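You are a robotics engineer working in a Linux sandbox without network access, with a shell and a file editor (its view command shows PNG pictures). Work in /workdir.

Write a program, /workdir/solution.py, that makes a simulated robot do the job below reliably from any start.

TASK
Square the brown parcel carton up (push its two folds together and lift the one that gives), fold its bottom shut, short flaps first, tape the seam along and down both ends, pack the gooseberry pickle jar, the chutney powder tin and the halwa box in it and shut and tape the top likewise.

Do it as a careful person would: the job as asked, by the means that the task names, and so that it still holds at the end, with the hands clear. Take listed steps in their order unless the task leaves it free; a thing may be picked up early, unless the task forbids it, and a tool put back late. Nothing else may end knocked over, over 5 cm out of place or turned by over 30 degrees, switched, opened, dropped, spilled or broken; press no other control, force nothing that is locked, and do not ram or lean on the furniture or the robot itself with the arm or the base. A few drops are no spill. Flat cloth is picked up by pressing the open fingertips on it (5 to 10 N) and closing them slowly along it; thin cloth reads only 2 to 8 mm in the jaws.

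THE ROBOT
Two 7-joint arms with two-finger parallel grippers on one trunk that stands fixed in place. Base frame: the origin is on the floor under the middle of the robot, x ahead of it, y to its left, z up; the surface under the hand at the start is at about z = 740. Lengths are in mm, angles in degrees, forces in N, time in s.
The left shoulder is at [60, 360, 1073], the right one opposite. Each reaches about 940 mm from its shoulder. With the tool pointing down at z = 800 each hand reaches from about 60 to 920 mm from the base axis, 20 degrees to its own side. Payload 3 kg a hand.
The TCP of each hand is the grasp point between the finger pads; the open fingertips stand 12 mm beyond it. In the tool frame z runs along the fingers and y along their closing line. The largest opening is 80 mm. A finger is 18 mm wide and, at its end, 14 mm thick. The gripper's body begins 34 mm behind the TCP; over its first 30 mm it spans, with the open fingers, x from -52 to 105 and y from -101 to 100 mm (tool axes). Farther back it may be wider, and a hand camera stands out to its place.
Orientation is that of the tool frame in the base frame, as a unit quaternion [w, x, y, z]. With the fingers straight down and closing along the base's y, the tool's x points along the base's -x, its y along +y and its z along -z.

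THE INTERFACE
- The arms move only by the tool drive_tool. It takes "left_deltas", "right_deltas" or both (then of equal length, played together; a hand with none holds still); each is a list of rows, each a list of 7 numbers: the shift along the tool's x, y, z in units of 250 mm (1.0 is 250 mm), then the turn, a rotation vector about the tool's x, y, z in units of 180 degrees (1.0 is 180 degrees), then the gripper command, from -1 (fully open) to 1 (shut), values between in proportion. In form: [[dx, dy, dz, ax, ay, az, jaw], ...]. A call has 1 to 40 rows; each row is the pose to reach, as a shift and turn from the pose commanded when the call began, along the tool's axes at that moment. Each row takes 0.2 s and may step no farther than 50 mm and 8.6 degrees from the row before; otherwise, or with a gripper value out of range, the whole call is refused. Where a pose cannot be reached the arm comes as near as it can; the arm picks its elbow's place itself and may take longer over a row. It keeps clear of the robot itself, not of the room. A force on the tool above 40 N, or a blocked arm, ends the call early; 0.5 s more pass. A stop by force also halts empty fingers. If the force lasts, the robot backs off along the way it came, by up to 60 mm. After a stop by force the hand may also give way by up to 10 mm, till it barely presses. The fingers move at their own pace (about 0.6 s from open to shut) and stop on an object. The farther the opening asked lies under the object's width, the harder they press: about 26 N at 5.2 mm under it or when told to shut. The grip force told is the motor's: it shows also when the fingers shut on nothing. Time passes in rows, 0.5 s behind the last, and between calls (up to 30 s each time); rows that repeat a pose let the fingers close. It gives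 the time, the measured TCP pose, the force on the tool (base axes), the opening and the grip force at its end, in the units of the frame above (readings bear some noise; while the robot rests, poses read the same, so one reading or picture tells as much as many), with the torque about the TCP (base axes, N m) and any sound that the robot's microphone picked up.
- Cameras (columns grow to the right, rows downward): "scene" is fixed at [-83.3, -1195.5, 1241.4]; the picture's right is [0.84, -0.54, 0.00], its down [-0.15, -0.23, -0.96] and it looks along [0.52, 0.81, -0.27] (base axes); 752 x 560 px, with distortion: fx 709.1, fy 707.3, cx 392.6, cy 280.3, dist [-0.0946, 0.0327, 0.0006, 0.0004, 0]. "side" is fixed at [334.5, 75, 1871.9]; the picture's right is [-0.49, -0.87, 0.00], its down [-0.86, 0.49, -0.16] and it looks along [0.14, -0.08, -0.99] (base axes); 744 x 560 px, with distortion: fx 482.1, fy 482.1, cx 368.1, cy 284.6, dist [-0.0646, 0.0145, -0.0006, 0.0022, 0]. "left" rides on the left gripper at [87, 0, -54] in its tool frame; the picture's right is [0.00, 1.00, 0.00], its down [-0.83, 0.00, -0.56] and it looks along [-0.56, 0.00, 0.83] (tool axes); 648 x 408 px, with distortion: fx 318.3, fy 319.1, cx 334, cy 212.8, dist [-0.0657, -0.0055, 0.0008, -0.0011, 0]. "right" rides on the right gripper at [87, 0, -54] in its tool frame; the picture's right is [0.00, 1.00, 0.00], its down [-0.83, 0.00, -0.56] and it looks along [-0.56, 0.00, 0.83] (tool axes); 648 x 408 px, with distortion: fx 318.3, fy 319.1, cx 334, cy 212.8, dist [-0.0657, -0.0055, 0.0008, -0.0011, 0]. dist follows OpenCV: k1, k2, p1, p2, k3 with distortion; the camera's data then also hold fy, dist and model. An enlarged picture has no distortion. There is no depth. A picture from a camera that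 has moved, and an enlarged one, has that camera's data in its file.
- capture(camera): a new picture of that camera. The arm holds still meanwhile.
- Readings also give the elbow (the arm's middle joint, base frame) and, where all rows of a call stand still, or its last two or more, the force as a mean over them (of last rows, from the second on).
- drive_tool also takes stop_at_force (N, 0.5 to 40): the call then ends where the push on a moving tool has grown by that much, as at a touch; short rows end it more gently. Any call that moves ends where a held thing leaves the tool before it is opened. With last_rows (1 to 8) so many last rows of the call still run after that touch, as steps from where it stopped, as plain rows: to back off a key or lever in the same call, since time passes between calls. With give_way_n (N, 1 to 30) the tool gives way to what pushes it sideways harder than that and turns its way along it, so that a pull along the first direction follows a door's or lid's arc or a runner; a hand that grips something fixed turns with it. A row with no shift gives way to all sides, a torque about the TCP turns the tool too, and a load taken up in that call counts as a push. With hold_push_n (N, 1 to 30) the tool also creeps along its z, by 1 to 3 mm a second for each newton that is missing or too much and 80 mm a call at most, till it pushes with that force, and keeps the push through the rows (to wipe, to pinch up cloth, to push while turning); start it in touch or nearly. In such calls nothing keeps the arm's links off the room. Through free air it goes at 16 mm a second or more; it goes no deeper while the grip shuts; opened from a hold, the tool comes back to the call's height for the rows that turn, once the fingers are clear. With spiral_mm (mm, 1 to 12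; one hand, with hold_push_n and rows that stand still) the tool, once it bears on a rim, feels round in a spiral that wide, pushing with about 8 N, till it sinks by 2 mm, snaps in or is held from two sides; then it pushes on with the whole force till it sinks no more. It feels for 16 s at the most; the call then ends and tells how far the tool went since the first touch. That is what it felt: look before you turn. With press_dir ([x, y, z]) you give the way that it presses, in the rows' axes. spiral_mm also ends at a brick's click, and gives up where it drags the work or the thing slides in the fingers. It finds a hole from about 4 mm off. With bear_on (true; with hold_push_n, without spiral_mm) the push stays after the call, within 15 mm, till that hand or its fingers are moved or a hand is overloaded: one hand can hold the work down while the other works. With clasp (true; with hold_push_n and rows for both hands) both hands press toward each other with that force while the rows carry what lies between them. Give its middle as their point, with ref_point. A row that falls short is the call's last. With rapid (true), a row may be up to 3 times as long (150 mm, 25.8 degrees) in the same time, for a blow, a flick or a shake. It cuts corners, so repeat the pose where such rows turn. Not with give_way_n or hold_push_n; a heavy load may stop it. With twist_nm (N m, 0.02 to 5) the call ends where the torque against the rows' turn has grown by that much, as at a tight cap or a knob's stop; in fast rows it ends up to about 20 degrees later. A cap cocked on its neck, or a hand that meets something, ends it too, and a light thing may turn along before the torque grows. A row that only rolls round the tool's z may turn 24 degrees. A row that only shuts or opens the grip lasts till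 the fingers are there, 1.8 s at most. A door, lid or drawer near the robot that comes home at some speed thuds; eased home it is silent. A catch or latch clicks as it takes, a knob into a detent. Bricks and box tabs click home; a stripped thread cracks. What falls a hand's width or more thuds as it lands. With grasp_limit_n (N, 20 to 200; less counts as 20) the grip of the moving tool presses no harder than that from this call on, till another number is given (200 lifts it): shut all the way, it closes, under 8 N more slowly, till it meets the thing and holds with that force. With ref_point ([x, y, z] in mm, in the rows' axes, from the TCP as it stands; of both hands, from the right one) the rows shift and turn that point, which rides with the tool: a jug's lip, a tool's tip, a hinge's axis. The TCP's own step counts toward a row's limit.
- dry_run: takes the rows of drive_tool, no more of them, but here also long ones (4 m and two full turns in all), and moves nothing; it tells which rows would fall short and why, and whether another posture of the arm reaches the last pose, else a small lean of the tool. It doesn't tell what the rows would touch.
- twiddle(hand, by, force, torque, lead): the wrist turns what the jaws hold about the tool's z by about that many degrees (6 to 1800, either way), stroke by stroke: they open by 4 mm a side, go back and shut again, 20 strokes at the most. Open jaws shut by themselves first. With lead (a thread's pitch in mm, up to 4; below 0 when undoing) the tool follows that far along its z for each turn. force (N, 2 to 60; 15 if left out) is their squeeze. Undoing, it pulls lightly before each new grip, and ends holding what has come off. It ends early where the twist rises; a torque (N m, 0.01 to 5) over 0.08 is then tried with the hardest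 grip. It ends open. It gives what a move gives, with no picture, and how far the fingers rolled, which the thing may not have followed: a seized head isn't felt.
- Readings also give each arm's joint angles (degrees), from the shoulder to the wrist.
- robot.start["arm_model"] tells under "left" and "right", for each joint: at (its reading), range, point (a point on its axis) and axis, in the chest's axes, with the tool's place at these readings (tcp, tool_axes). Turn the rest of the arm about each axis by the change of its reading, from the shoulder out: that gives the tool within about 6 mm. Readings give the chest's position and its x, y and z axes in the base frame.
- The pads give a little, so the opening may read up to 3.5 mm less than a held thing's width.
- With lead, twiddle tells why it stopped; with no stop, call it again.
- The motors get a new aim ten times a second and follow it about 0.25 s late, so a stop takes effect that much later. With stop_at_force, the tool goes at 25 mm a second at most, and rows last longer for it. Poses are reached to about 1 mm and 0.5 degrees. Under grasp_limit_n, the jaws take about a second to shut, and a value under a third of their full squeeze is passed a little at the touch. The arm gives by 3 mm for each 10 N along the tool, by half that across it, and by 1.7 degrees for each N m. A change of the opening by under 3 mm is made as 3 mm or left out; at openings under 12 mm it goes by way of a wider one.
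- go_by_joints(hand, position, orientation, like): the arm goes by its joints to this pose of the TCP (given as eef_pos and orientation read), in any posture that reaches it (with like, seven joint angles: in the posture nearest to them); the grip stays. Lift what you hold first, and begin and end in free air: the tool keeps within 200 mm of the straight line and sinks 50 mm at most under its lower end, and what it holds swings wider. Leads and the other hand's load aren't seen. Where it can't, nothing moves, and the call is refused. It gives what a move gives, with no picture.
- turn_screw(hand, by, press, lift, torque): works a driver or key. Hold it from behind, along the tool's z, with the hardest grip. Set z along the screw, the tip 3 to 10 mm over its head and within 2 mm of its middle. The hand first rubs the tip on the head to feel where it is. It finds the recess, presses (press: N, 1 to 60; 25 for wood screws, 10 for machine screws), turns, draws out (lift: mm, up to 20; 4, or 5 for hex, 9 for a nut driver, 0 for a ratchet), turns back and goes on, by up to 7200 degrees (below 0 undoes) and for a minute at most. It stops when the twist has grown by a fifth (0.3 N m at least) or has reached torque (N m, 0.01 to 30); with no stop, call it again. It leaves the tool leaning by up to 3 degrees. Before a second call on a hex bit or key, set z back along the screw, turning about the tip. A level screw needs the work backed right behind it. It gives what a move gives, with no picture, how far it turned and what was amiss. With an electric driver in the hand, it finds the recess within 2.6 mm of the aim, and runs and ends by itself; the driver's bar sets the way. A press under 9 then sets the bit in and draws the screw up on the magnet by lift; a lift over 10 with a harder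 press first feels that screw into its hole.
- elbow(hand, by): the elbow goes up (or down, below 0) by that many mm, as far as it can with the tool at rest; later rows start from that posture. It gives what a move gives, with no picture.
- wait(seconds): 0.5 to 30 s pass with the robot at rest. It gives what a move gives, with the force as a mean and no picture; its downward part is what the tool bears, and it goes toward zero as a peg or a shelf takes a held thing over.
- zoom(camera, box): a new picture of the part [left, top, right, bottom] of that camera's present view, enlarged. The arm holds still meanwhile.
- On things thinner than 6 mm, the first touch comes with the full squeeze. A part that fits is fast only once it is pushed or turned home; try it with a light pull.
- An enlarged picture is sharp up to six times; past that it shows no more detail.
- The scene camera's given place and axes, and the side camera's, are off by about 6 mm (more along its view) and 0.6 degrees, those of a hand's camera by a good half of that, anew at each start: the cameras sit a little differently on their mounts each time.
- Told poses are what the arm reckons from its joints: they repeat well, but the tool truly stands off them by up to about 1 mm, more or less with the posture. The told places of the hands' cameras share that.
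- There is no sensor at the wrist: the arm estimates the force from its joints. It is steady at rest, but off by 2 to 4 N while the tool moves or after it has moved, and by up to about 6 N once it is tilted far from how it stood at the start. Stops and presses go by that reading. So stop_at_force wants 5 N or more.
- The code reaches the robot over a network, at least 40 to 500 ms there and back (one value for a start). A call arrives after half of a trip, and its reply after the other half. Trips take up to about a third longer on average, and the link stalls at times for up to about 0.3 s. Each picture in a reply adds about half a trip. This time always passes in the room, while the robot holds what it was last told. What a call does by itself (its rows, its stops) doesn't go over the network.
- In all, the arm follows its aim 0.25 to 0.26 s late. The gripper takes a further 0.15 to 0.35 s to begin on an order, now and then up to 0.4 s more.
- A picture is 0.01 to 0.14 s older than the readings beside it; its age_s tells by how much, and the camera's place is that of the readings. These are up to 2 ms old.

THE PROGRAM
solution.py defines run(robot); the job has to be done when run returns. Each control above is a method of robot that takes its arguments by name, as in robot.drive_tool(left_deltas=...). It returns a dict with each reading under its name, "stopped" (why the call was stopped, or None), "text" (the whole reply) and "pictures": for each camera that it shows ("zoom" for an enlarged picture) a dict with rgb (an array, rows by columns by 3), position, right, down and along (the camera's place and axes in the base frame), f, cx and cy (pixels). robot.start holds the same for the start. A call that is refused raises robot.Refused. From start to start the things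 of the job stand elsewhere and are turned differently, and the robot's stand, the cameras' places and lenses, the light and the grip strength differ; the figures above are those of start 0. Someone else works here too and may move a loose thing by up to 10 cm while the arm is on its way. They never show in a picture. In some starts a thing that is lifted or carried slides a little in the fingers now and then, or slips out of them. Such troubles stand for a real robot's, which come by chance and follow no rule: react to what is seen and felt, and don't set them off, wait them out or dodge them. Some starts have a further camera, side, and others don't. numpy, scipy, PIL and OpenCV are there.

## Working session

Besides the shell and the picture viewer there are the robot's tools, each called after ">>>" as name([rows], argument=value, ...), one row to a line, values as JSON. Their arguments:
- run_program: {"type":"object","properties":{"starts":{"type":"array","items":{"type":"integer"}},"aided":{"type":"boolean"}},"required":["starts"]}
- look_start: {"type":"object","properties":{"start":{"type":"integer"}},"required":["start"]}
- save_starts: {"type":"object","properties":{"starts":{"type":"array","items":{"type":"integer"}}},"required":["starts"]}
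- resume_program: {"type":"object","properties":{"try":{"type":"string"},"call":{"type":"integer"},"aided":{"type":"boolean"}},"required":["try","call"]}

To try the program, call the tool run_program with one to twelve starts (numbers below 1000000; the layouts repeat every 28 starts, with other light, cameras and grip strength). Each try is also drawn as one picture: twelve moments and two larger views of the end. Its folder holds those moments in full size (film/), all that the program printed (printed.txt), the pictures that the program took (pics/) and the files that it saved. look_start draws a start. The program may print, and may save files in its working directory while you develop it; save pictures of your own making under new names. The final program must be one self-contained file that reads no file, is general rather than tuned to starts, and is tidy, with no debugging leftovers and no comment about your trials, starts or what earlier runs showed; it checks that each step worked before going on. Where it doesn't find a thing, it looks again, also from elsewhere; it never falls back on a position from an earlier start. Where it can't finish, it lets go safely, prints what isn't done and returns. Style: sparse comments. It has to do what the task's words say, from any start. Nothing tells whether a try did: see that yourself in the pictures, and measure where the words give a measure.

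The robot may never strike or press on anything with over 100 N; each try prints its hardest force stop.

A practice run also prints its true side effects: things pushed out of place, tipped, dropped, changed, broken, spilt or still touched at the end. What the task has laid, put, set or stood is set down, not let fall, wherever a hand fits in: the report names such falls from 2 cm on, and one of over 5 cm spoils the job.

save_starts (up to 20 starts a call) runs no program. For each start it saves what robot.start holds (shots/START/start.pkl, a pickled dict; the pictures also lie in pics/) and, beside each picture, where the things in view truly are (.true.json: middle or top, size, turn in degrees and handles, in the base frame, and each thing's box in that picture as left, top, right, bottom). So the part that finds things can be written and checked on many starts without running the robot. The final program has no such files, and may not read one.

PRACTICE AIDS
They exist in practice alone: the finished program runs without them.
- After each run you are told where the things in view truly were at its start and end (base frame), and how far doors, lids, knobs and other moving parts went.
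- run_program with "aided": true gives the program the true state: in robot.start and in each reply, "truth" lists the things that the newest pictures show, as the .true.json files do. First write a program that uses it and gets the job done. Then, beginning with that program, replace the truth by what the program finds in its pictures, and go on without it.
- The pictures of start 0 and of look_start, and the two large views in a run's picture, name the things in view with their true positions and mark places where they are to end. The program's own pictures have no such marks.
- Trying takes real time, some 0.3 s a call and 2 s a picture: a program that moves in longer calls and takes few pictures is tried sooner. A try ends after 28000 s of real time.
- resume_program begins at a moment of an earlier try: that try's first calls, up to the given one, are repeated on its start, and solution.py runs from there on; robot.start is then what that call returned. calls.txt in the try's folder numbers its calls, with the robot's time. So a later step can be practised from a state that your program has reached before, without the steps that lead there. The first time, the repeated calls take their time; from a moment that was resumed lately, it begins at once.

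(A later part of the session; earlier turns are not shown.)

```bash
cd /workdir; cat gun.py fp.py pk.py off.py lib1.py; cat dev/geo.py dev/scan.py
```

```text
def toolM(al,cam=1):
    x=V(-cosd(al),0,-sind(al))*cam; z=V(sind(al),0,-cosd(al)); return np.column_stack([x,np.cross(z,x),z])
def gunpose(roller,t,psi,M):
    gx=-UP*cosd(psi)-t*sind(psi); gz=np.cross(UP,t); G=np.column_stack([gx,np.cross(gz,gx),gz])
    return roller-G@V(188.5,-33,0),G@M
def gstate(b,tag,cam='right'):
    T=truth(b.r.capture(camera=cam)); p,R=b.pose('right'); s=''
    for n,x in T.items():
        if 'tape gun' in n:
            s+=f" c{R.T@(V(*x['centre'])-p)} h{R.T@(V(*x['handles'][0])-p)}"
        elif 'tape' in n: s+=f" {n} { {k:v for k,v in x.items() if k not in('name','box')} }"
    L=b.last; snd=[l for l in L['text'].split('\n') if 'sound' in l or 'heard' in l]
    print(tag,p,'F',b.F('right'),'T',L['right_torque'],'w',L['right_grip_width'],L['right_grasp_force'],s,snd,(L['stopped'] or '')[:60])
def sounds(b): return [l for l in b.last['text'].split('\n') if not l.startswith(('left_','right_','t:','chest','truth')) and len(l)<200]
def fetch_gun(b):
    b.go(right=[(V(500,-400,1050),DOWN)])
    T=truth(b.r.capture(camera='right')); g=T['blue tape gun']
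    G=rot(UP,g['yaw']); o=V(*g['centre'])
    p=o+G@V(-47,-17.5,0); R=frame(-UP,-G[:,0])
    b.go(right=[(p+UP*100,R,60),(p,)]); b.go(right=[(None,None,0)]*3)
    b.go(right=[(p+UP*60,)],step=10); b.go(right=[(p+UP*330,)],step=25); gstate(b,'lifted')
    return p,R
def st(b,e,tag):
    n=np.cross(UP,e); F=b.F('right'); L=b.F('left'); print(tag,'R',V(F@e,F@n,F[2]),'L',V(L@e,L@n,L[2]),'T',round(V(*b.last['right_torque'])@n,2),b.last['right_grip_width'],[l for l in b.last['text'].split('\n') if 'heard' in l],b.last['stopped'])
    return 'snap' in b.last['text']
GG=(('left',-1),('right',1))
def tip_pose(c,e,g,be,lift=0,i=0,p=12,r0=-50):
    n=np.cross(UP,e); Q=rot(e,-be); u=rot(e,-r0)@UP; R=frame(-g*e*cosd(p)-u*sind(p),u)
    m=c+UP*(87*cosd(be)+73.3*sind(be)+lift)
    return m+Q@(g*e*(103.5-i)-n*38+UP*58-R@V(9,0,12)),Q@R
NG=(('left',-1),('right',1))
def spread_pose(c,n,g,be,dn=0,dz=0,zh=103):
    lam=np.interp(be,[10,65],[24,6]); R=frame(-UP*cosd(lam)-g*n*sind(lam),g*n); a=max(lam,be)
    k,r=(9,14) if be<90+lam else (-9,30)
    return c+g*n*(71.7+70*sind(be)-r*sind(a)-1.8*cosd(be)+dn)+UP*(zh+70*cosd(be)-r*cosd(a)+1.8*sind(be)+dz)-R@V(k,0,12),R
def spread(b,c,e,n,top=118):
    P=lambda g,be,dn=0,dz=0:spread_pose(c,n,g,be,dn,dz)
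    for h,g in NG:
        W=[P(g,0,40,90),P(g,0,-18,20),P(g,60),P(g,top)]; m,q=plan(b,h,W); joints(b,h,*W[0],q)
    b.go(**{h:[(*P(g,0,-18,35),50),P(g,0,-18,15),P(g,0,-8,0)] for h,g in NG},step=15); state(b,'in'); print(qs(b))
    if b.last['stopped']: return
    for K in((0,10,20,30),(40,50,60),(70,80,90),(100,110),(top,),(100,80,60,45)):
        b.go(**{h:[P(g,k) for k in K] for h,g in NG},step=8); T=state(b,K[-1]); 
        if b.last['stopped']: return
    b.go(**{h:[P(g,45,0,120)] for h,g in NG}); T=state(b,'off'); print(ufit(T)); return T
import json,cv2,numpy as np
exec(open('/workdir/lib0.py').read())
def load(f):
    d=json.load(open(f.replace('.png','.json')))
    for k in('position','right','down','along','dist'):
        if k in d: d[k]=np.array(d[k],float)
    d['rgb']=cv2.imread(f)[...,::-1].copy(); return d
def ray(pic,u,v):
    x=(u-pic['cx'])/pic['f']; y=(v-pic['cy'])/pic.get('fy',pic['f'])
    if pic.get('dist') is not None:
        x,y=cv2.undistortPoints(np.array([[[x,y]]],float),np.eye(3),pic['dist'])[0,0]
    return unit(pic['along']+x*pic['right']+y*pic['down'])
def onz(pic,u,v,z):
    d=ray(pic,u,v); return pic['position']+d*(z-pic['position'][2])/d[2]
def tri(obs):
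    A=np.zeros((3,3)); b=np.zeros(3)
    for pic,u,v in obs:
        d=ray(pic,u,v); M=np.eye(3)-np.outer(d,d); A+=M; b+=M@pic['position']
    return np.linalg.solve(A,b)
import pickle
_st=pickle.load(open('/workdir/shots/21/start.pkl','rb'))
ARM={h:Arm(_st,h) for h in('left','right')}
def track(a,q,path,cen=3):
    m=99; Q=[]
    for p,R in path:
        if cen: q,e=a.ik(q,p,R,2,centre=cen)
        q,e=a.ik(q,p,R,15); m=min(m,a.margin(q) if e<3e-3 else -e*100); Q.append(q)
    return m,Q
def cands(a,q0,p,R,n=8):
    rng=np.random.default_rng(0); out=[]
    for i in range(n):
        q,e=a.ik(q0 if i==0 else np.clip(q0+rng.normal(0,45,7),a.lo,a.hi),p,R,50,centre=8)
        q,e=a.ik(q,p,R,20)
        if e<2e-3: out.append(q)
    return out
def plan(b,h,P,n=8):
    a=ARM[h]; q0=np.array(b.last[h+'_joint angles']); k=len(P)//2; res=[]
    for q in cands(a,q0,*P[k],n):
        m1,Q1=track(a,q,P[k:]); m2,Q2=track(a,q,P[:k][::-1]); res.append((min(m1,m2),Q2[-1],Q1[-1]))
    if not res: return -99,None
    res.sort(key=lambda r:-(min(r[0],25)-.01*abs(r[1]-q0).sum()))
    print('plan',h,round(res[0][0]),res[0][1].round(),res[0][2].round()); return res[0][0],res[0][1]
def qs(b): return f"qL{np.round(b.last['left_joint angles'])} qR{np.round(b.last['right_joint angles'])}"
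def dry(b,h,path):
    p0,R0=b.cmd[h]
    return b.r.dry_run(**{h+'_deltas':[[*map(float,R0.T@(a-p0)/250),*map(float,Rot.from_matrix(R0.T@R).as_rotvec()/math.pi),float(b.jaw[h])] for a,R in path]})
import pickle,builtins,json,glob
exec(open('/workdir/p/00_base.py').read()); exec(open('/workdir/p/10_arm.py').read())
np.set_printoptions(precision=1, suppress=True, linewidth=200)
ST=pickle.load(open('/workdir/shots/21/start.pkl','rb'))
ARM={h:Arm(ST,h) for h in HANDS}
def hand_spheres(w=40):
    S=[]
    for z in(3,-12,-27):
        for y in(-1,1): S.append((0,y*(w/2+8),z,9))
    for y in np.linspace(-81,81,7):
        for z in(-54,-80): S.append((0,y,z,22))
    S+=[(-36,0,-66,19),(89,0,-69,21),(62,0,-82,10),(45,0,-95,10),(0,0,-125,46),(0,0,-160,46)]
    return np.array(S,float)
def spheres(h,q,w=40):
    p,R,P,A=ARM[h].forward(np.array(q,float)); g=SIDE[h]
    sh,el,wr,fl=P[0],P[3],P[4],P[6]; u=unit(P[2]-sh); f=A[4]*np.sign(A[4]@(wr-el)); b=A[5]*g; z=R[:,2]
    S=[(*(sh-UP*k),65) for k in(0,100,200,300)]+[(*(sh+A[1]*k),58) for k in(-75,75)]
    S+=[(*(sh+u*k),58) for k in(110,170,230)]+[(*(el+A[3]*k),55) for k in(-58,0,58)]
    S+=[(*(wr-f*k),54) for k in(320,265,220)]+[(*(wr-f*180+b*50),42)]+[(*(wr-f*k+b*o),28) for k,o in((140,80),(100,88),(55,95))]
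    S+=[(*(wr+b*30),50),(*(wr+b*82),50),(*(wr-b*5),45)]
    w7=p-z*210
    S+=[(*(w7-z*35),46),(*w7,46),(*(w7+z*15),46)]
    H=hand_spheres(w); H=np.c_[H[:,:3]@R.T+p,H[:,3]]
    return np.vstack([np.array(S),H])
def gap(a,b):
    d=np.linalg.norm(a[:,None,:3]-b[None,:,:3],axis=2)-a[:,None,3]-b[None,:,3]; return d.min()
def load(f):
    d=json.load(open(f.replace('.png','.json')))
    for k in('position','right','down','along','dist'):
        if k in d: d[k]=np.array(d[k],float)
    d['rgb']=cv2.imread(f)[...,::-1].copy(); return d
def proj(pic,P):
    P=np.asarray(P,float)-pic['position']; z=P@pic['along']; x=P@pic['right']/z; y=P@pic['down']/z
    d=pic.get('dist')
    if d is not None:
        r2=x*x+y*y; k=1+d[0]*r2+d[1]*r2*r2
        x,y=x*k+2*d[2]*x*y+d[3]*(r2+2*x*x),y*k+d[2]*(r2+2*y*y)+2*d[3]*x*y
    return np.stack([pic['cx']+pic['f']*x,pic['cy']+pic.get('fy',pic['f'])*y],-1)
def alltruth(s):
    T={}
    for f in glob.glob(f'/workdir/shots/{s}/pics/*.true.json'):
        T.update({x['name'].replace('brown parcel ',''):x for x in json.load(open(f))['things']})
    return T
exec(open('/workdir/dev/geo.py').read()); exec(open('/workdir/p/30_poses.py').read())
from multiprocessing import Pool
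def dense(W):
    out=[W[0]]
    for a,b in zip(W,W[1:]):
        k=max(row_count(x,y,50,15) for x,y in zip(a,b)); out+=list(zip(*[between(x,y,k) for x,y in zip(a,b)]))
    return out
def fams(h,way,n=8,seeds=()):
    a=ARM[h]; rng=np.random.default_rng(1); res=[]; k=len(way)//2
    for i in range(n+len(seeds)):
        q0=np.array(seeds[i],float) if i<len(seeds) else np.clip(V(0,10,SIDE[h]*0+40,120,0,70,-40)+rng.normal(0,1,7)*V(40,35,40,20,70,25,80),a.low,a.high)
        q,m=a.solve(q0,way[0 if i<len(seeds) else k],relax=0 if i<len(seeds) else 25,steps=40)
        if m<0: continue
        if i>=len(seeds): q=a.follow(q,way[:k+1][::-1])[0][-1]
        if any(abs(q-r[1][0]).max()<12 for r in res): continue
        Q,m=a.follow(q,way); res.append((m,Q))
    return sorted(res,key=lambda r:-r[0])
def env(h,Q,way):
    S=np.vstack([spheres(h,q)[6:] for q in Q]); z=S[:,2]-740
    far=(S[:,0]+S[:,3]*1.24-.73*z)[(z-S[:,3]<265)]
    arm=np.vstack([spheres(h,q)[6:24] for q in Q])
    return (far.max() if len(far) else 0),(arm[:,2]-arm[:,3]).min()-740
def best(W,hands=HANDS,n=8,seeds={}):
    D=dense(W); F={h:fams(h,[d[i] for d in D],n,seeds.get(h,()))[:4] for i,h in enumerate(hands)}
    if not all(F.values()): return (-99,-99,-99,None,None)
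    if len(hands)==1: m,Q=F[hands[0]][0]; return (m,m,999,Q,Q)
    out=[]
    SS={h:[[spheres(h,q) for q in Q] for m,Q in F[h]] for h in hands}
    for (ml,QL),SL in zip(F['left'],SS['left']):
        for (mr,QR),SR in zip(F['right'],SS['right']):
            g=min(gap(a,b) for a,b in zip(SL,SR)); out.append((ml,mr,g,QL,QR))
    return max(out,key=lambda r:min(r[0],r[1],(r[2]-25)/2,25)+.01*(r[0]+r[1]))
def I(q): return ' '.join(f'{int(round(v)):4d}' for v in q)
def line(tag,r):
    if r[3] is None: return f'{tag} none'
    return f'{tag} L{r[0]:4.0f} R{r[1]:4.0f} gap{r[2]:4.0f} far{env("right",r[4],0)[0]:4.0f} | {I(r[3][0])} | {I(r[4][0])}'
def fold_way(b,side,hinge,lean,spread):
    P=lambda *a,**k:flap_pose(b,side,hinge,*a,**k)
    W=[P(-58,70,15,12,70),P(-58,70,15,12,-14),P(-20,70,15,0,-14)] if spread else [P(0,56,lean*.7,25,70),P(0,56,lean*.7,25)]
    return W+[P(0,56,lean*.7),P(20,54,lean),P(40,50,lean),P(60,45,lean),P(90,36,lean,0,-4)]
```

View /workdir/start0/pics/000_scene.png

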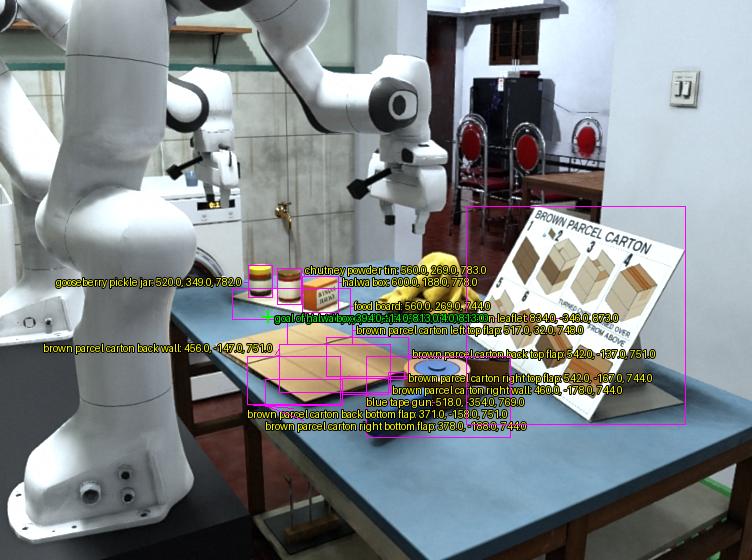

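View /workdir/start0/pics/000_side.png

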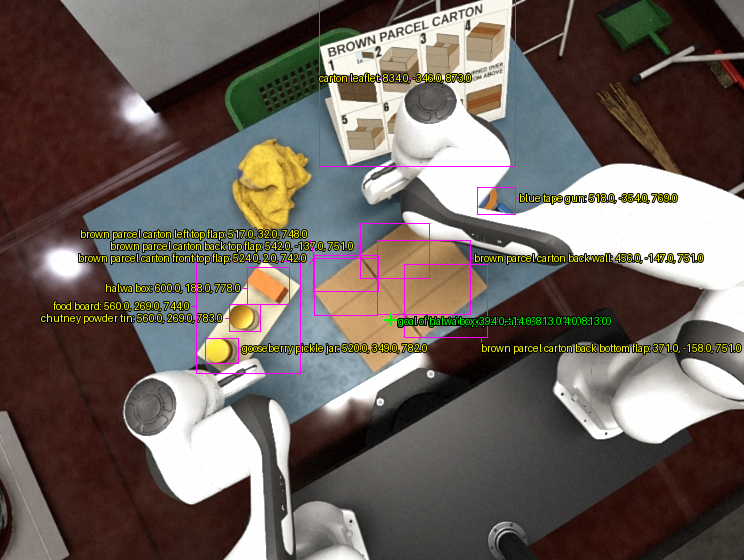

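```bash
cd /workdir; ls runs | tr '\n' ' '; ls runs/043_start21; cat exp3.py; echo ------; cat exp2.py; echo -----; cat lay.py
```

```text
003_start0 004_start0 005_start21 006_start21 007_start21 008_start21 009_start21 010_start21 011_start21 012_start21 013_start21 014_start21 015_start21 016_start21 017_start21 018_start21 019_start21 020_start21 021_start21 022_start21 023_start21 024_start21 025_start21 026_start21 027_start21 028_start21 029_start21 030_start21 031_start21 032_start21 033_start21 034_start21 035_start21 036_start21 037_start21 038_start21 039_start21 040_start21 041_start21 042_start21 043_start21 044_start21 045_start21 046_start21 047_start21 048_start21 049_start21 050_start21 051_start21 052_start21 053_start21 054_start21 055_start21 056_start21 057_start21 calls.txt
film
film.png
log.txt
pics
printed.txt
solution.py
def run(robot):
    b=Bot(robot); T=alltr(b); c,e,n,th=ufit(T); n=np.cross(UP,e); print(c,e,n,th); zh=99
    b.go(left=[(b.cmd['left'][0]+UP*120,),(b.cmd['left'][0]+UP*150+V(-60,200,0),)])
    R=frame(-UP*cosd(8)-n*sind(8),n); H=lambda s,z:(c+n*26+e*s+UP*(zh+z)-R@V(0,0,12),R)
    reach(b,'right',[H(0,85),H(0,-30)],100)
    b.go(right=[(*H(0,85),80)]); b.go(right=[H(0,30)],step=15); state(b,'30'); b.go(right=[H(0,-12)],step=15); state(b,'hold'); print(qs(b))
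    def PP(g,be,r,lam,dn=0,dz=0):
        R=frame(-UP*cosd(lam)-g*n*sind(lam),g*n)
        s=r*sind(be)-1.8*cosd(be); z=r*cosd(be)+1.8*sind(be)
        return c+g*n*(71.7-s+dn)+UP*(103+z+dz)-R@V(-9,0,12),R
    def fold(h,g,lam,first):
        W=[[PP(g,-58,70,15,12,-14)],[PP(g,-40,70,15,0,-14),PP(g,-20,70,15,0,-14)],[PP(g,0,56,lam*.7)],[PP(g,20,54,lam),PP(g,40,50,lam)],[PP(g,60,45,lam),PP(g,75,40,lam)],[PP(g,90,36,lam,0,-4)]]
        if first: reach(b,h,[W[0][0],W[2][0],W[-1][0]],130)
        b.go(**{h:[(*PP(g,-58,70,15,12,70),30)]}); print(qs(b))
        for w in W:
            b.go(**{h:w},step=8); state(b,h)
            if b.last['stopped']: return
        print(qs(b)); return 1
    if not fold('left',-1,40,1): return
    b.go(right=[H(0,40),(H(0,130)[0]+n*30,)]); state(b,'right up')
    if not fold('right',1,20,0): return
    b.go(right=[PP(1,60,45,20),PP(1,40,45,20,20,80)],left=[PP(-1,60,45,40),PP(-1,40,45,40,20,80)],step=15); state(b,'rest')
    b.last=b.r.wait(seconds=10); state(b,'rest')
------
def run(robot):
    b=Bot(robot); M=toolM(17.2); t=V(-1,0,0)
    b.go(left=[(V(490,60,900),),(V(490,330,1000),)])
    for y,x0,ps,dz in((20,500,30,7),(20,520,-43,6)):
        P=lambda x,z:gunpose(V(x,y,z),t,ps,M)
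        b.go(right=[P(x0,810),P(x0,775)]); gstate(b,f'--- {ps}')
        b.go(right=[P(x0,762-dz)],step=3); b.last=robot.wait(seconds=.5); gstate(b,'press')
        b.go(right=[P(x0-50,762-dz)],step=8); gstate(b,'drag')
        zoom_at(b,'scene',V(x0-30,y,790),80)
        b.go(right=[P(x0-60,790)],step=8); gstate(b,'lift')
        zoom_at(b,'scene',V(x0-30,y,790),80)
-----
exec(open('/workdir/off.py').read())
import pickle,glob
def alltruth(s):
    T={}
    for f in glob.glob(f'/workdir/shots/{s}/pics/*.true.json'):
        d=json.load(open(f)); L=[v for v in d.values() if isinstance(v,list)][0]
        T.update({x['name'].replace('brown parcel ',''):x for x in L})
    return T
def ortho(pic,z,x0=150,x1=1150,y0=-850,y1=600,res=3):
    X,Y=np.meshgrid(np.arange(x1,x0,-res),np.arange(y1,y0,-res),indexing='ij')
    uv=proj(pic,np.stack([X,Y,np.full(X.shape,z)],-1)).astype(np.float32)
    return cv2.remap(pic['rgb'],uv[...,0],uv[...,1],cv2.INTER_LINEAR)
if __name__=='__main__':
    ims=[]
    for s in range(28):
        st=pickle.load(open(f'shots/{s}/start.pkl','rb')); T=alltruth(s)
        pic=min((st['pictures'][c] for c in('scene','side')),key=lambda p:p['along'][2])
        im=ortho(pic,742,res=3.7)[...,::-1].copy()
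        def px(p): return (int((600-p[1])/3.7),int((1150-p[0])/3.7))
        def box(c,yaw,a0,a1,b0,b1,col):
            R=rot(UP,yaw); cv2.polylines(im,[np.array([px(V(*c)+R@V(a,b,0)) for a,b in[(a0,b0),(a1,b0),(a1,b1),(a0,b1)]])],True,col,1)
        yaw=T['carton inside']['yaw']; c=V(*T['carton inside']['top'])+rot(UP,yaw)@V(0,45,0)
        box(c,yaw,-100,240,-120,120,(0,0,255))
        for n in('blue tape gun','food board','carton leaflet'):
            if n in T: x=T[n]; box(x['centre'],x['yaw'],-x['size'][0]/2,x['size'][0]/2,-x['size'][1]/2,x['size'][1]/2,(0,255,0))
        cv2.circle(im,px((500,0)),3,(255,255,255),-1)
        cv2.putText(im,str(s),(5,20),0,.7,(255,255,255),2); ims.append(im)
    while len(ims)%5: ims.append(ims[0]*0)
    cv2.imwrite('view/a.png',np.vstack([np.hstack(ims[i:i+5]) for i in range(0,len(ims),5)]))
```

```bash
cd /workdir; cat dev/s4.py; echo; cat dev/s3.py; cat last.sh mont.py
```

```text
exec(open('/workdir/dev/scan.py').read())
def W_square(t):
    L=lambda s,z,l:heel_pose(t,s,z,l); t2=t.moved(60); t3=t.moved(135)
    return [(L(-110,120,8),fold_pose(t,250,120)),(L(-94,0,8),fold_pose(t,234,8)),(L(-90,0,15),fold_pose(t,210,100)),(L(-36,1,50),fold_pose(t,161,140)),(L(-60,200,15),fold_pose(t,280,240))]
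def W_sq2(t):
    t2=t.moved(60); t3=t.moved(135); L=lambda s,z,l:heel_pose(t,s,z,l)
    return [(L(-55,120,15),straddle_pose(t2,40,80,20)),(L(-41,1,15),straddle_pose(t2,40,4,20)),(L(34,1,50),straddle_pose(t3,84,2,20)),(L(-20,220,50),straddle_pose(t3,88,-4,20)),(L(-220,260,50),straddle_pose(t3,88,-4,20)),(L(-220,260,50),straddle_pose(t3,133,-2,0)),(L(-220,260,50),straddle_pose(t3,60,60,0))]
def W_raise(t,g):
    at,c=raising_way(t,62,g,121); pre=shifted(at,-t.n*55); return [(p,) for p in [shifted(pre,UP*130),pre,at]+c[::3]+[shifted(c[-1],UP*80)]]
def W_crease(b,h): return [tuple(crease_pose(b,g,h,*w) for g in(-1,1)) for w in((-60,130),(-45,35),(17,22),(17,-5),(-60,130))]
def W_flip(b0,b): return [tuple(nudge_pose(b0,g,-30,270) for g in(-1,1)),tuple(nudge_pose(b0,g,0,150) for g in(-1,1)),tuple(nudge_pose(b,g,0,150) for g in(-1,1)),tuple(clasp_pose(b,g,0,0,-20) for g in(-1,1))]+[tuple(clasp_pose(b,g,t,12,4) for g in(-1,1)) for t in(0,30,60,90)]+[tuple(clasp_pose(b,g,90,200,-60) for g in(-1,1))]
def W_spread(b): return [tuple(spread_pose(b,g,*w) for g in(-1,1)) for w in((0,40,90),(0,-18,20),(30,),(60,),(118,),(45,0,120))]
def job(a):
    k=a[0]
    if k=='sq': r=best(W_square(Spot(*a[1:])),n=20)
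    if k=='sq2': r=best(W_sq2(Spot(*a[1:])),n=20)
    if k=='raise': r=best(W_raise(Spot(*a[1:4]),Spot(*a[4:])),hands=('left',),n=20)
    if k=='crease': r=best(W_crease(Spot(*a[1:4]),a[4]),n=20)
    if k=='flip': r=best(W_flip(Spot(*a[1:4]),Spot(a[1],a[4],265)),n=20)
    if k=='spread': r=best(W_spread(Spot(*a[1:4])),n=20)
    return line(str(a),r)
if __name__=='__main__':
    WS=((460,-80,262),(460,-220,262),(525,-110,250),(525,-220,250),(575,-130,236),(575,-210,236))
    J=[(k,x,y,270) for k in('sq','sq2') for x in(430,540,650) for y in(20,-180)]
    J+=[('raise',x,y,270,*w) for x,y,w in((430,-120,WS[0]),(430,-300,WS[1]),(500,-300,WS[1]),(500,-120,WS[0]),(560,-320,WS[3]),(650,-120,WS[4]),(650,-300,WS[5]))]
    J+=[('crease',*w,h) for w in WS for h in(168,99)]+[('flip',*w,y) for w,y in zip(WS,(-80,-280,-110,-280,-130,-280))]+[('spread',*w) for w in WS]
    with Pool(2) as p: print('\n'.join(p.map(job,J)))

exec(open('/workdir/dev/scan.py').read())
def m(x,y,A,lam,ps,T=174):
    b=Spot(x,y,A); G=lambda s,z,p,l=0:roller_pose(b,s,T+z,p,l)
    W=[G(-124,-42,ps,lam),G(-113,5,ps,lam),G(-80,9,ps+5,lam),G(-40,9,25,lam),G(20,9,25,lam/2),G(95,10,45),G(115,-5,85),G(112,-42,85),G(200,0,55)]
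    return max(ARM['right'].follow(q,W)[1] for q in([0,48,21,45,14,133,38],[20,45,-10,55,60,135,50],[-10,55,45,50,30,115,75]))
def job(a):
    lam,ps,x,y=a
    return f'lam{lam} ps{ps} x{x} y{y}: '+' '.join(f'{m(x,y,A,lam,ps):4.0f}' for A in(210,225,240,255,270))
if __name__=='__main__':
    J=[(lam,ps,x,y) for lam,ps in((0,4),(0,20),(10,4),(10,20)) for x in(500,540,580) for y in(-100,-170,-240)]
    with Pool(2) as p: print('\n'.join(p.map(job,J)))
#!/bin/bash
d=$(ls -d /workdir/runs/* | sort | tail -1); echo $d
cat $d/log.txt 2>/dev/null | cut -c1-${1:-230}
import sys,cv2,numpy as np
# usage: mont.py out cols width files...
out,cols,w=sys.argv[1],int(sys.argv[2]),int(sys.argv[3])
ims=[]
for f in sys.argv[4:]:
    i=cv2.imread(f); i=cv2.resize(i,(w,int(i.shape[0]*w/i.shape[1])),interpolation=cv2.INTER_AREA)
    t='/'.join(f.split('/')[-1:]); cv2.putText(i,t,(3,14),0,.45,(0,0,0),3); cv2.putText(i,t,(3,14),0,.45,(255,255,255),1)
    ims.append(i)
rows=[]
for k in range(0,len(ims),cols):
    r=ims[k:k+cols]; H=max(i.shape[0] for i in r)
    r=[np.pad(i,((0,H-i.shape[0]),(0,0),(0,0))) for i in r]
    while len(r)<cols: r.append(np.zeros_like(r[0]))
    rows.append(np.hstack(r))
cv2.imwrite('view/'+out+'.png',np.vstack(rows))
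```

```bash
cd /workdir; for r in 034 041 042 043 ; do echo "=== $r"; awk '/^def run\(robot\)/{f=1} f' runs/${r}_start21/solution.py; done; echo; cat runs/043_start21/log.txt | cut -c1-200
```

```text
=== 034
def run(robot):
    b=Bot(robot); c,e,n,th=ufit(alltr(b)); print(c,e,n,th)
    b.go(right=[(b.cmd['right'][0]+V(30,-80,120),)],left=[(b.cmd['left'][0]+V(-30,80,120),)])
    joints(b,'right',V(500,-400,1120),DOWN,[0,20,0,110,0,60,0])
    fetch_gun(b)
    R=frame(-UP,e); P=lambda s,z:(c+e*s+UP*(174+z+12),R)
    reach(b,'left',[P(70,85),P(70,-5)],110); state(b,'reach')
    b.go(left=[(*P(70,65),44)]); b.go(left=[P(70,20)],step=10); state(b,'20'); b.go(left=[P(70,3)],step=5); state(b,'3'); b.go(left=[P(70,-2)],step=3); state(b,'hold')
    M=toolM(17.2); G=lambda s,z,ps:gunpose(c+e*s+UP*(174+z),e,ps,M)
    way=[G(-170,60,0),G(-135,-55,0),G(-115,-55,0),G(-115,0,0),G(-100,12,10),G(0,12,20),G(100,12,30),G(115,0,45),G(115,-55,45)]
    m,q=plan(b,'right',way); joints(b,'right',*way[0],q); gstate(b,'start'); state(b,'start')
    b.go(right=[G(-160,-55,0),G(-125,-55,0)],step=20); gstate(b,'near'); state(b,'near')
    zoom_at(b,'scene',c+UP*200,200)
=== 041
def run(robot):
    b=Bot(robot); c,e,n,th=ufit(alltr(b)); print(c,e,n,th)
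    M=toolM(18); G=lambda s,z,ps,y=0:gunpose(c+e*s+n*y+UP*(174+z),e,ps,M)
    def st(tag):
        F=b.F('right'); L=b.F('left'); print(tag,'R',V(F@e,F@n,F[2]),'L',V(L@e,L@n,L[2]),'T',round(V(*b.last['right_torque'])@n,2),b.last['right_grip_width'],[l for l in b.last['text'].split('\n') if 'heard' in l],b.last['stopped'])
    b.go(left=[(b.cmd['left'][0]-UP*3,)])
    b.go(right=[G(118,-4,70),G(118,-6,80),G(118,-8,90),G(118,-10,98)],step=16); st('118'); print(qs(b))
    for s in(116,114,113,112):
        b.go(right=[G(s,-10,98)],step=6); st(s)
    state(b)
    for z in(-20,-30,-40,-50,-60):
        b.go(right=[G(112,z,98)],step=6); st(z)
    state(b)
    b.go(right=[G(125,-60,98)],step=6); st('off')
    b.go(right=[G(150,-60,90)],step=6); st('off')
    b.go(left=[(b.cmd['left'][0]+UP*30,),(b.cmd['left'][0]+UP*30-n*180,)]); state(b,'left off')
    b.go(left=[look_pose(c-n*230+e*170+UP*260,c+e*110+UP*150,UP)])
    zoom_at(b,'left',c+UP*140+e*110,90)
=== 042
def run(robot):
    b=Bot(robot); c,e,n,th=ufit(alltr(b)); print(c,e,n,th)
    M=toolM(18); G=lambda s,z,ps,y=0:gunpose(c+e*s+n*y+UP*(174+z),e,ps,M)
    for w in((122,-50,95),(122,-50,80),(122,-50,70),(122,-50,60),(122,-50,52),(122,-50,45),(125,-50,38),(128,-50,30),(135,-50,30),(145,-50,30),(155,-50,30),(165,-50,30),(165,-50,20),(175,-45,10),(190,-45,10)):
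        b.go(right=[G(*w)],step=20,turn=5)
        if st(b,e,w): break
    b.go(left=[(b.cmd['left'][0]+UP*30,),(b.cmd['left'][0]+UP*30-n*180,)]); state(b,'left off')
    b.go(left=[look_pose(c-n*230+e*170+UP*260,c+e*110+UP*150,UP)])
    zoom_at(b,'left',c+UP*140+e*110,90)
=== 043
def run(robot):
    b=Bot(robot); c,e,n,th=ufit(alltr(b)); print(c,e,n,th)
    M=toolM(18); G=lambda s,z,ps,y=0:gunpose(c+e*s+n*y+UP*(174+z),e,ps,M)
    for s in(195,200,205,210,215,220,230,240,255,270,290,320):
        b.go(right=[G(s,-45,10)],step=20,turn=5)
        if st(b,e,s): break
    state(b)
    zoom_at(b,'left',c+UP*140+e*150,110)

[464.7 -86.  740. ] [-0.5 -0.9  0. ] [ 0.9 -0.5 -0. ] 88.6
195 R [-2.5 -0.6 -5.3] L [-1.   0.2  0.1] T 0.03 22.0 [] None
200 R [-3.2 -0.1 -5.4] L [-0.6  0.4  0.3] T 0.05 22.0 [] None
205 R [-3.3 -0.4 -5.8] L [-0.5  0.   0. ] T -0.09 22.0 ['heard: snap'] None
 FL [0.3 0.4 0. ] FR [ 1.4  3.  -5.8] [404.0, -47.0, 861.0] -121.0 90 bb=90 bt=2 bw=91 fb=90 ft=2 lb=90 lw=89 rb=90 rt=0 rw=89 
```

```bash
cd /workdir; for r in 048 051 054 055 ; do echo "=== $r"; awk '/^def run\(robot\)/{f=1} f' runs/${r}_start21/solution.py; done; cat runs/057_start21/log.txt | cut -c1-200
```

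```text
=== 048
def run(robot):
    b=Bot(robot); gstate(b,'start'); zoom_at(b,'left',b.pose('right')[0],120)
    b.go(left=[(V(420,250,1150),DOWN,56)])
    G=rot(UP,10); p=V(520,-380,769)+G@V(-47,-17.5,0); R=G@toolM(17)
    P=b.path('right',[(b.cmd['right'][0]+UP*60,),(p+UP*330,R)]); k=len(P)//2
    b.rows({'right':P[:k]}); gstate(b,'half'); b.rows({'right':P[k:]}); gstate(b,'flat'); zoom_at(b,'scene',b.pose('right')[0],200)
    for z in(200,80,45,30,15,0):
        b.go(right=[(p+UP*z,R)],step=25 if z>50 else 5); gstate(b,z)
        if z==80: zoom_at(b,'scene',b.pose('right')[0],200)
        if b.last['stopped']: return
    b.go(right=[(p,R,56)]*3); b.go(right=[(p+UP*250,R)]); gunT(b)
=== 051
def run(robot):
    b=Bot(robot); c0,e0,n,th=ufit(alltr(b)); print(c0,e0,n,th)
    c=V(490,-110,740); e=rot(UP,267)@V(1,0,0); n=np.cross(UP,e)
    def S(g,t,z,i):
        ee=unit(e0+(e-e0)*t); R=frame(-g*ee*cosd(45)-UP*sind(45),UP); return c0+(c-c0)*t+g*ee*(103.5-i)+UP*(150+z)-R@V(9,0,12),R
    def P(g,t,lift,i): return tip_pose(c,e,g,90*t,lift,i)
    for h,g in GG:
        W=[S(g,0,120,-30),S(g,0,0,-20),S(g,.5,0,0),S(g,1,0,0),P(g,0,0,-20)]+[P(g,t,15,0) for t in np.linspace(0,1,7)]; m,q=plan(b,h,W); joints(b,h,*W[0],q)
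    b.go(**{h:[(*S(g,0,0,-20),70)] for h,g in GG}); print(qs(b))
    b.go(**{h:[S(g,0,0,0)]+[S(g,t,0,0) for t in(.25,.5,.75,1)]+[S(g,1,0,-15)] for h,g in GG},step=10,turn=3); print(ufit(state(b,'turned')))
    b.go(**{h:[(*P(g,0,0,-20),30)] for h,g in GG}); print(qs(b))
    b.go(**{h:[P(g,0,0,-3)] for h,g in GG},step=8); b.go(**{h:[P(g,0,0,4)] for h,g in GG},step=3); state(b,'squeeze')
    for K in([(0,12)],[(t,12) for t in np.linspace(0,.5,7)[1:]],[(t,12) for t in np.linspace(.5,1,7)[1:]],[(1,0)]):
        b.go(**{h:[P(g,t,l,4) for t,l in K] for h,g in GG},step=8,turn=5); state(b,K[-1],('side','scene')); print(qs(b))
        if b.last['stopped']: return
    b.go(**{h:[P(g,1,0,-25),P(g,1,200,-60)] for h,g in GG},step=25)
    o,R,th=cfit(alltr(b,('side','scene'))); print(o,R.round(2).tolist(),th); print(c+n*35)
    b.go(right=[(V(450,-400,1150),DOWN)])
    stand_up(b,c+n*35,e,90,V(480,-110,740),-5,foot=53)
=== 054
def run(robot):
    b=Bot(robot); c,e,n,th=ufit(alltr(b)); n=np.cross(UP,e); print(c,e,n,th)
    spread(b,c,e,n)
=== 055
def run(robot):
    b=Bot(robot); T=alltr(b); c,e,n,th=ufit(T); n=np.cross(UP,e); print(c,e,n,th)
    b.go(right=[(V(560,-420,1100),)])
    for nm,h,up,s0,n0,cam in(('halwa box',60,5,53,0,1),('chutney powder tin',70,2,-63,-23,-1),('gooseberry pickle jar',68,2,-21,23,1)):
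        x=T[nm]; p=V(*x['centre'])+UP*(h/2+up); Rp=frame(-UP,e*cam); R=Rp
        if 'box' in nm:
            u=rot(UP,x['yaw']+90)@V(1,0,0) if 0 else rot(UP,x['yaw'])@V(1,0,0); R=frame(-UP,u*np.sign(u@Rp[:,0]))
        pl=c+e*s0+n*n0+UP*max(76,5.5+h+up)
        m,q=plan(b,'left',[(p+UP*220,R),(p,R),(pl+UP*200,Rp),(pl,Rp)]); joints(b,'left',p+UP*220,R,q)
        b.go(left=[(p+UP*30,R,60 if 'box' in nm else 74)]); b.go(left=[(p,R)],step=10); b.go(left=[(p,R,0)],grasp_limit_n=20); w=b.last['left_grip_width']
        b.go(left=[(p+UP*20,R)],step=10); b.go(left=[(p+UP*190,R)],step=30); b.last=b.r.wait(seconds=.5); print(nm,w,b.F('left'),b.last['left_grip_width'])
        b.go(left=[(pl+UP*180,Rp),(pl+UP*50,Rp)],step=35); state(b,'above')
        for z in(25,12,5,0):
            b.go(left=[(pl+UP*z,Rp)],step=6); state(b,z)
            if b.last['stopped']: return
        zoom_at(b,'scene',c+UP*130,170)
        b.go(left=[(None,None,w+12)]*2); b.go(left=[(pl+UP*60,Rp)],step=15); b.go(left=[(pl+UP*180,Rp)])
        T2=state(b,'left',('side','left')); c,e,n,th=ufit(T2); n=np.cross(UP,e); d=V(*T2[nm]['centre'])-c; print(c,e,d@e,d@n,d[2],T2[nm]['tilt'])
[ 486.5 -102.9  740. ] [-0.1 -1.  -0. ] [ 1.  -0.1  0. ] 88.7
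plan right 46 [ -28.    2.   56.  122.    4.   64. -146.] [ -14.   30.   40.  128.  -24.   38. -129.]
joints right [-24.6, 1.5, 52.6, 121.6, 3.7, 64.0, -146.2] None 0.5368893679356331
30 FL [2.3 2.6 0.9] FR [ 1.2 -0.5  3.5] [559.0, -109.0, 792.0] -97.0 90 bb=90 bt=-59 bw=91 fb=90 ft=-58 lb=90 lt=68 lw=89 rb=90 rt=66 rw=89 
hold FL [2.5 1.7 1.1] FR [-0.2  1.1  7.7] [559.0, -109.0, 792.0] -97.0 90 bb=90 bt=-59 bw=91 fb=90 ft=-60 lb=90 lt=103 lw=89 rb=90 rt=104 rw=89 
qL[-85. -29.  53. 128.  57. 114.  41.] qR[ -14.   26.   41.  128.  -20.   40. -131.]
plan left 27 [-28. -54.  83. 132.  53.  56.  17.] [-51. -72. 115. 124.  85.  20.   4.]
joints left [-36.9, -43.7, 76.2, 117.9, 49.4, 84.6, -5.8] stopped (left hand): the force on the tool passed its limit at 62 N (the readings are from after the stop); the commanded pose is now the meas
SHORT t: 506.9
left_eef_pos: [329.8, -82.9, 1082.8]
left_orientation: [-0.048, 0.244, 0.968, -0.044]
left_ft_force: [-1.5, 0.8, 2.2]
left_torque: [-0.13, 0.04, 0.04]
left_grip_width: 30.0
left_grasp_force: 0.1
left_joint angles: [-36.3, -44.5, 76.0, 118.9, 49.9, 83.3, -5.5]
left_elbow: [-60.1, 173.0, 1311.9]
left hand out of reach, approached as far as the arm can: row 1 (row 1: the arm would meet the o
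qL[-36. -44.  76. 119.  50.  83.  -6.] qR[ -14.   26.   41.  128.  -20.   39. -131.]
SHORT t: 507.7
left_eef_pos: [329.8, -82.9, 1082.8]
left_orientation: [-0.048, 0.244, 0.968, -0.044]
left_ft_force: [-1.6, 0.7, 2.2]
left_torque: [-0.11, 0.04, 0.04]
left_grip_width: 30.0
left_grasp_force: 0.0
left_joint angles: [-36.3, -44.5, 76.0, 118.9, 49.9, 83.3, -5.5]
left_elbow: [-60.1, 173.0, 1311.9]
left hand out of reach, approached as far as the arm can: row 1 (row 1: the arm would meet the o
left FL [-1.6  0.7  2.2] FR [0.  0.8 4.4] [560.0, -110.0, 792.0] -97.0 90 bb=90 bt=-59 bw=91 fb=90 ft=-58 lb=90 lt=102 lw=89 rb=90 rt=103 rw=89 short left
```

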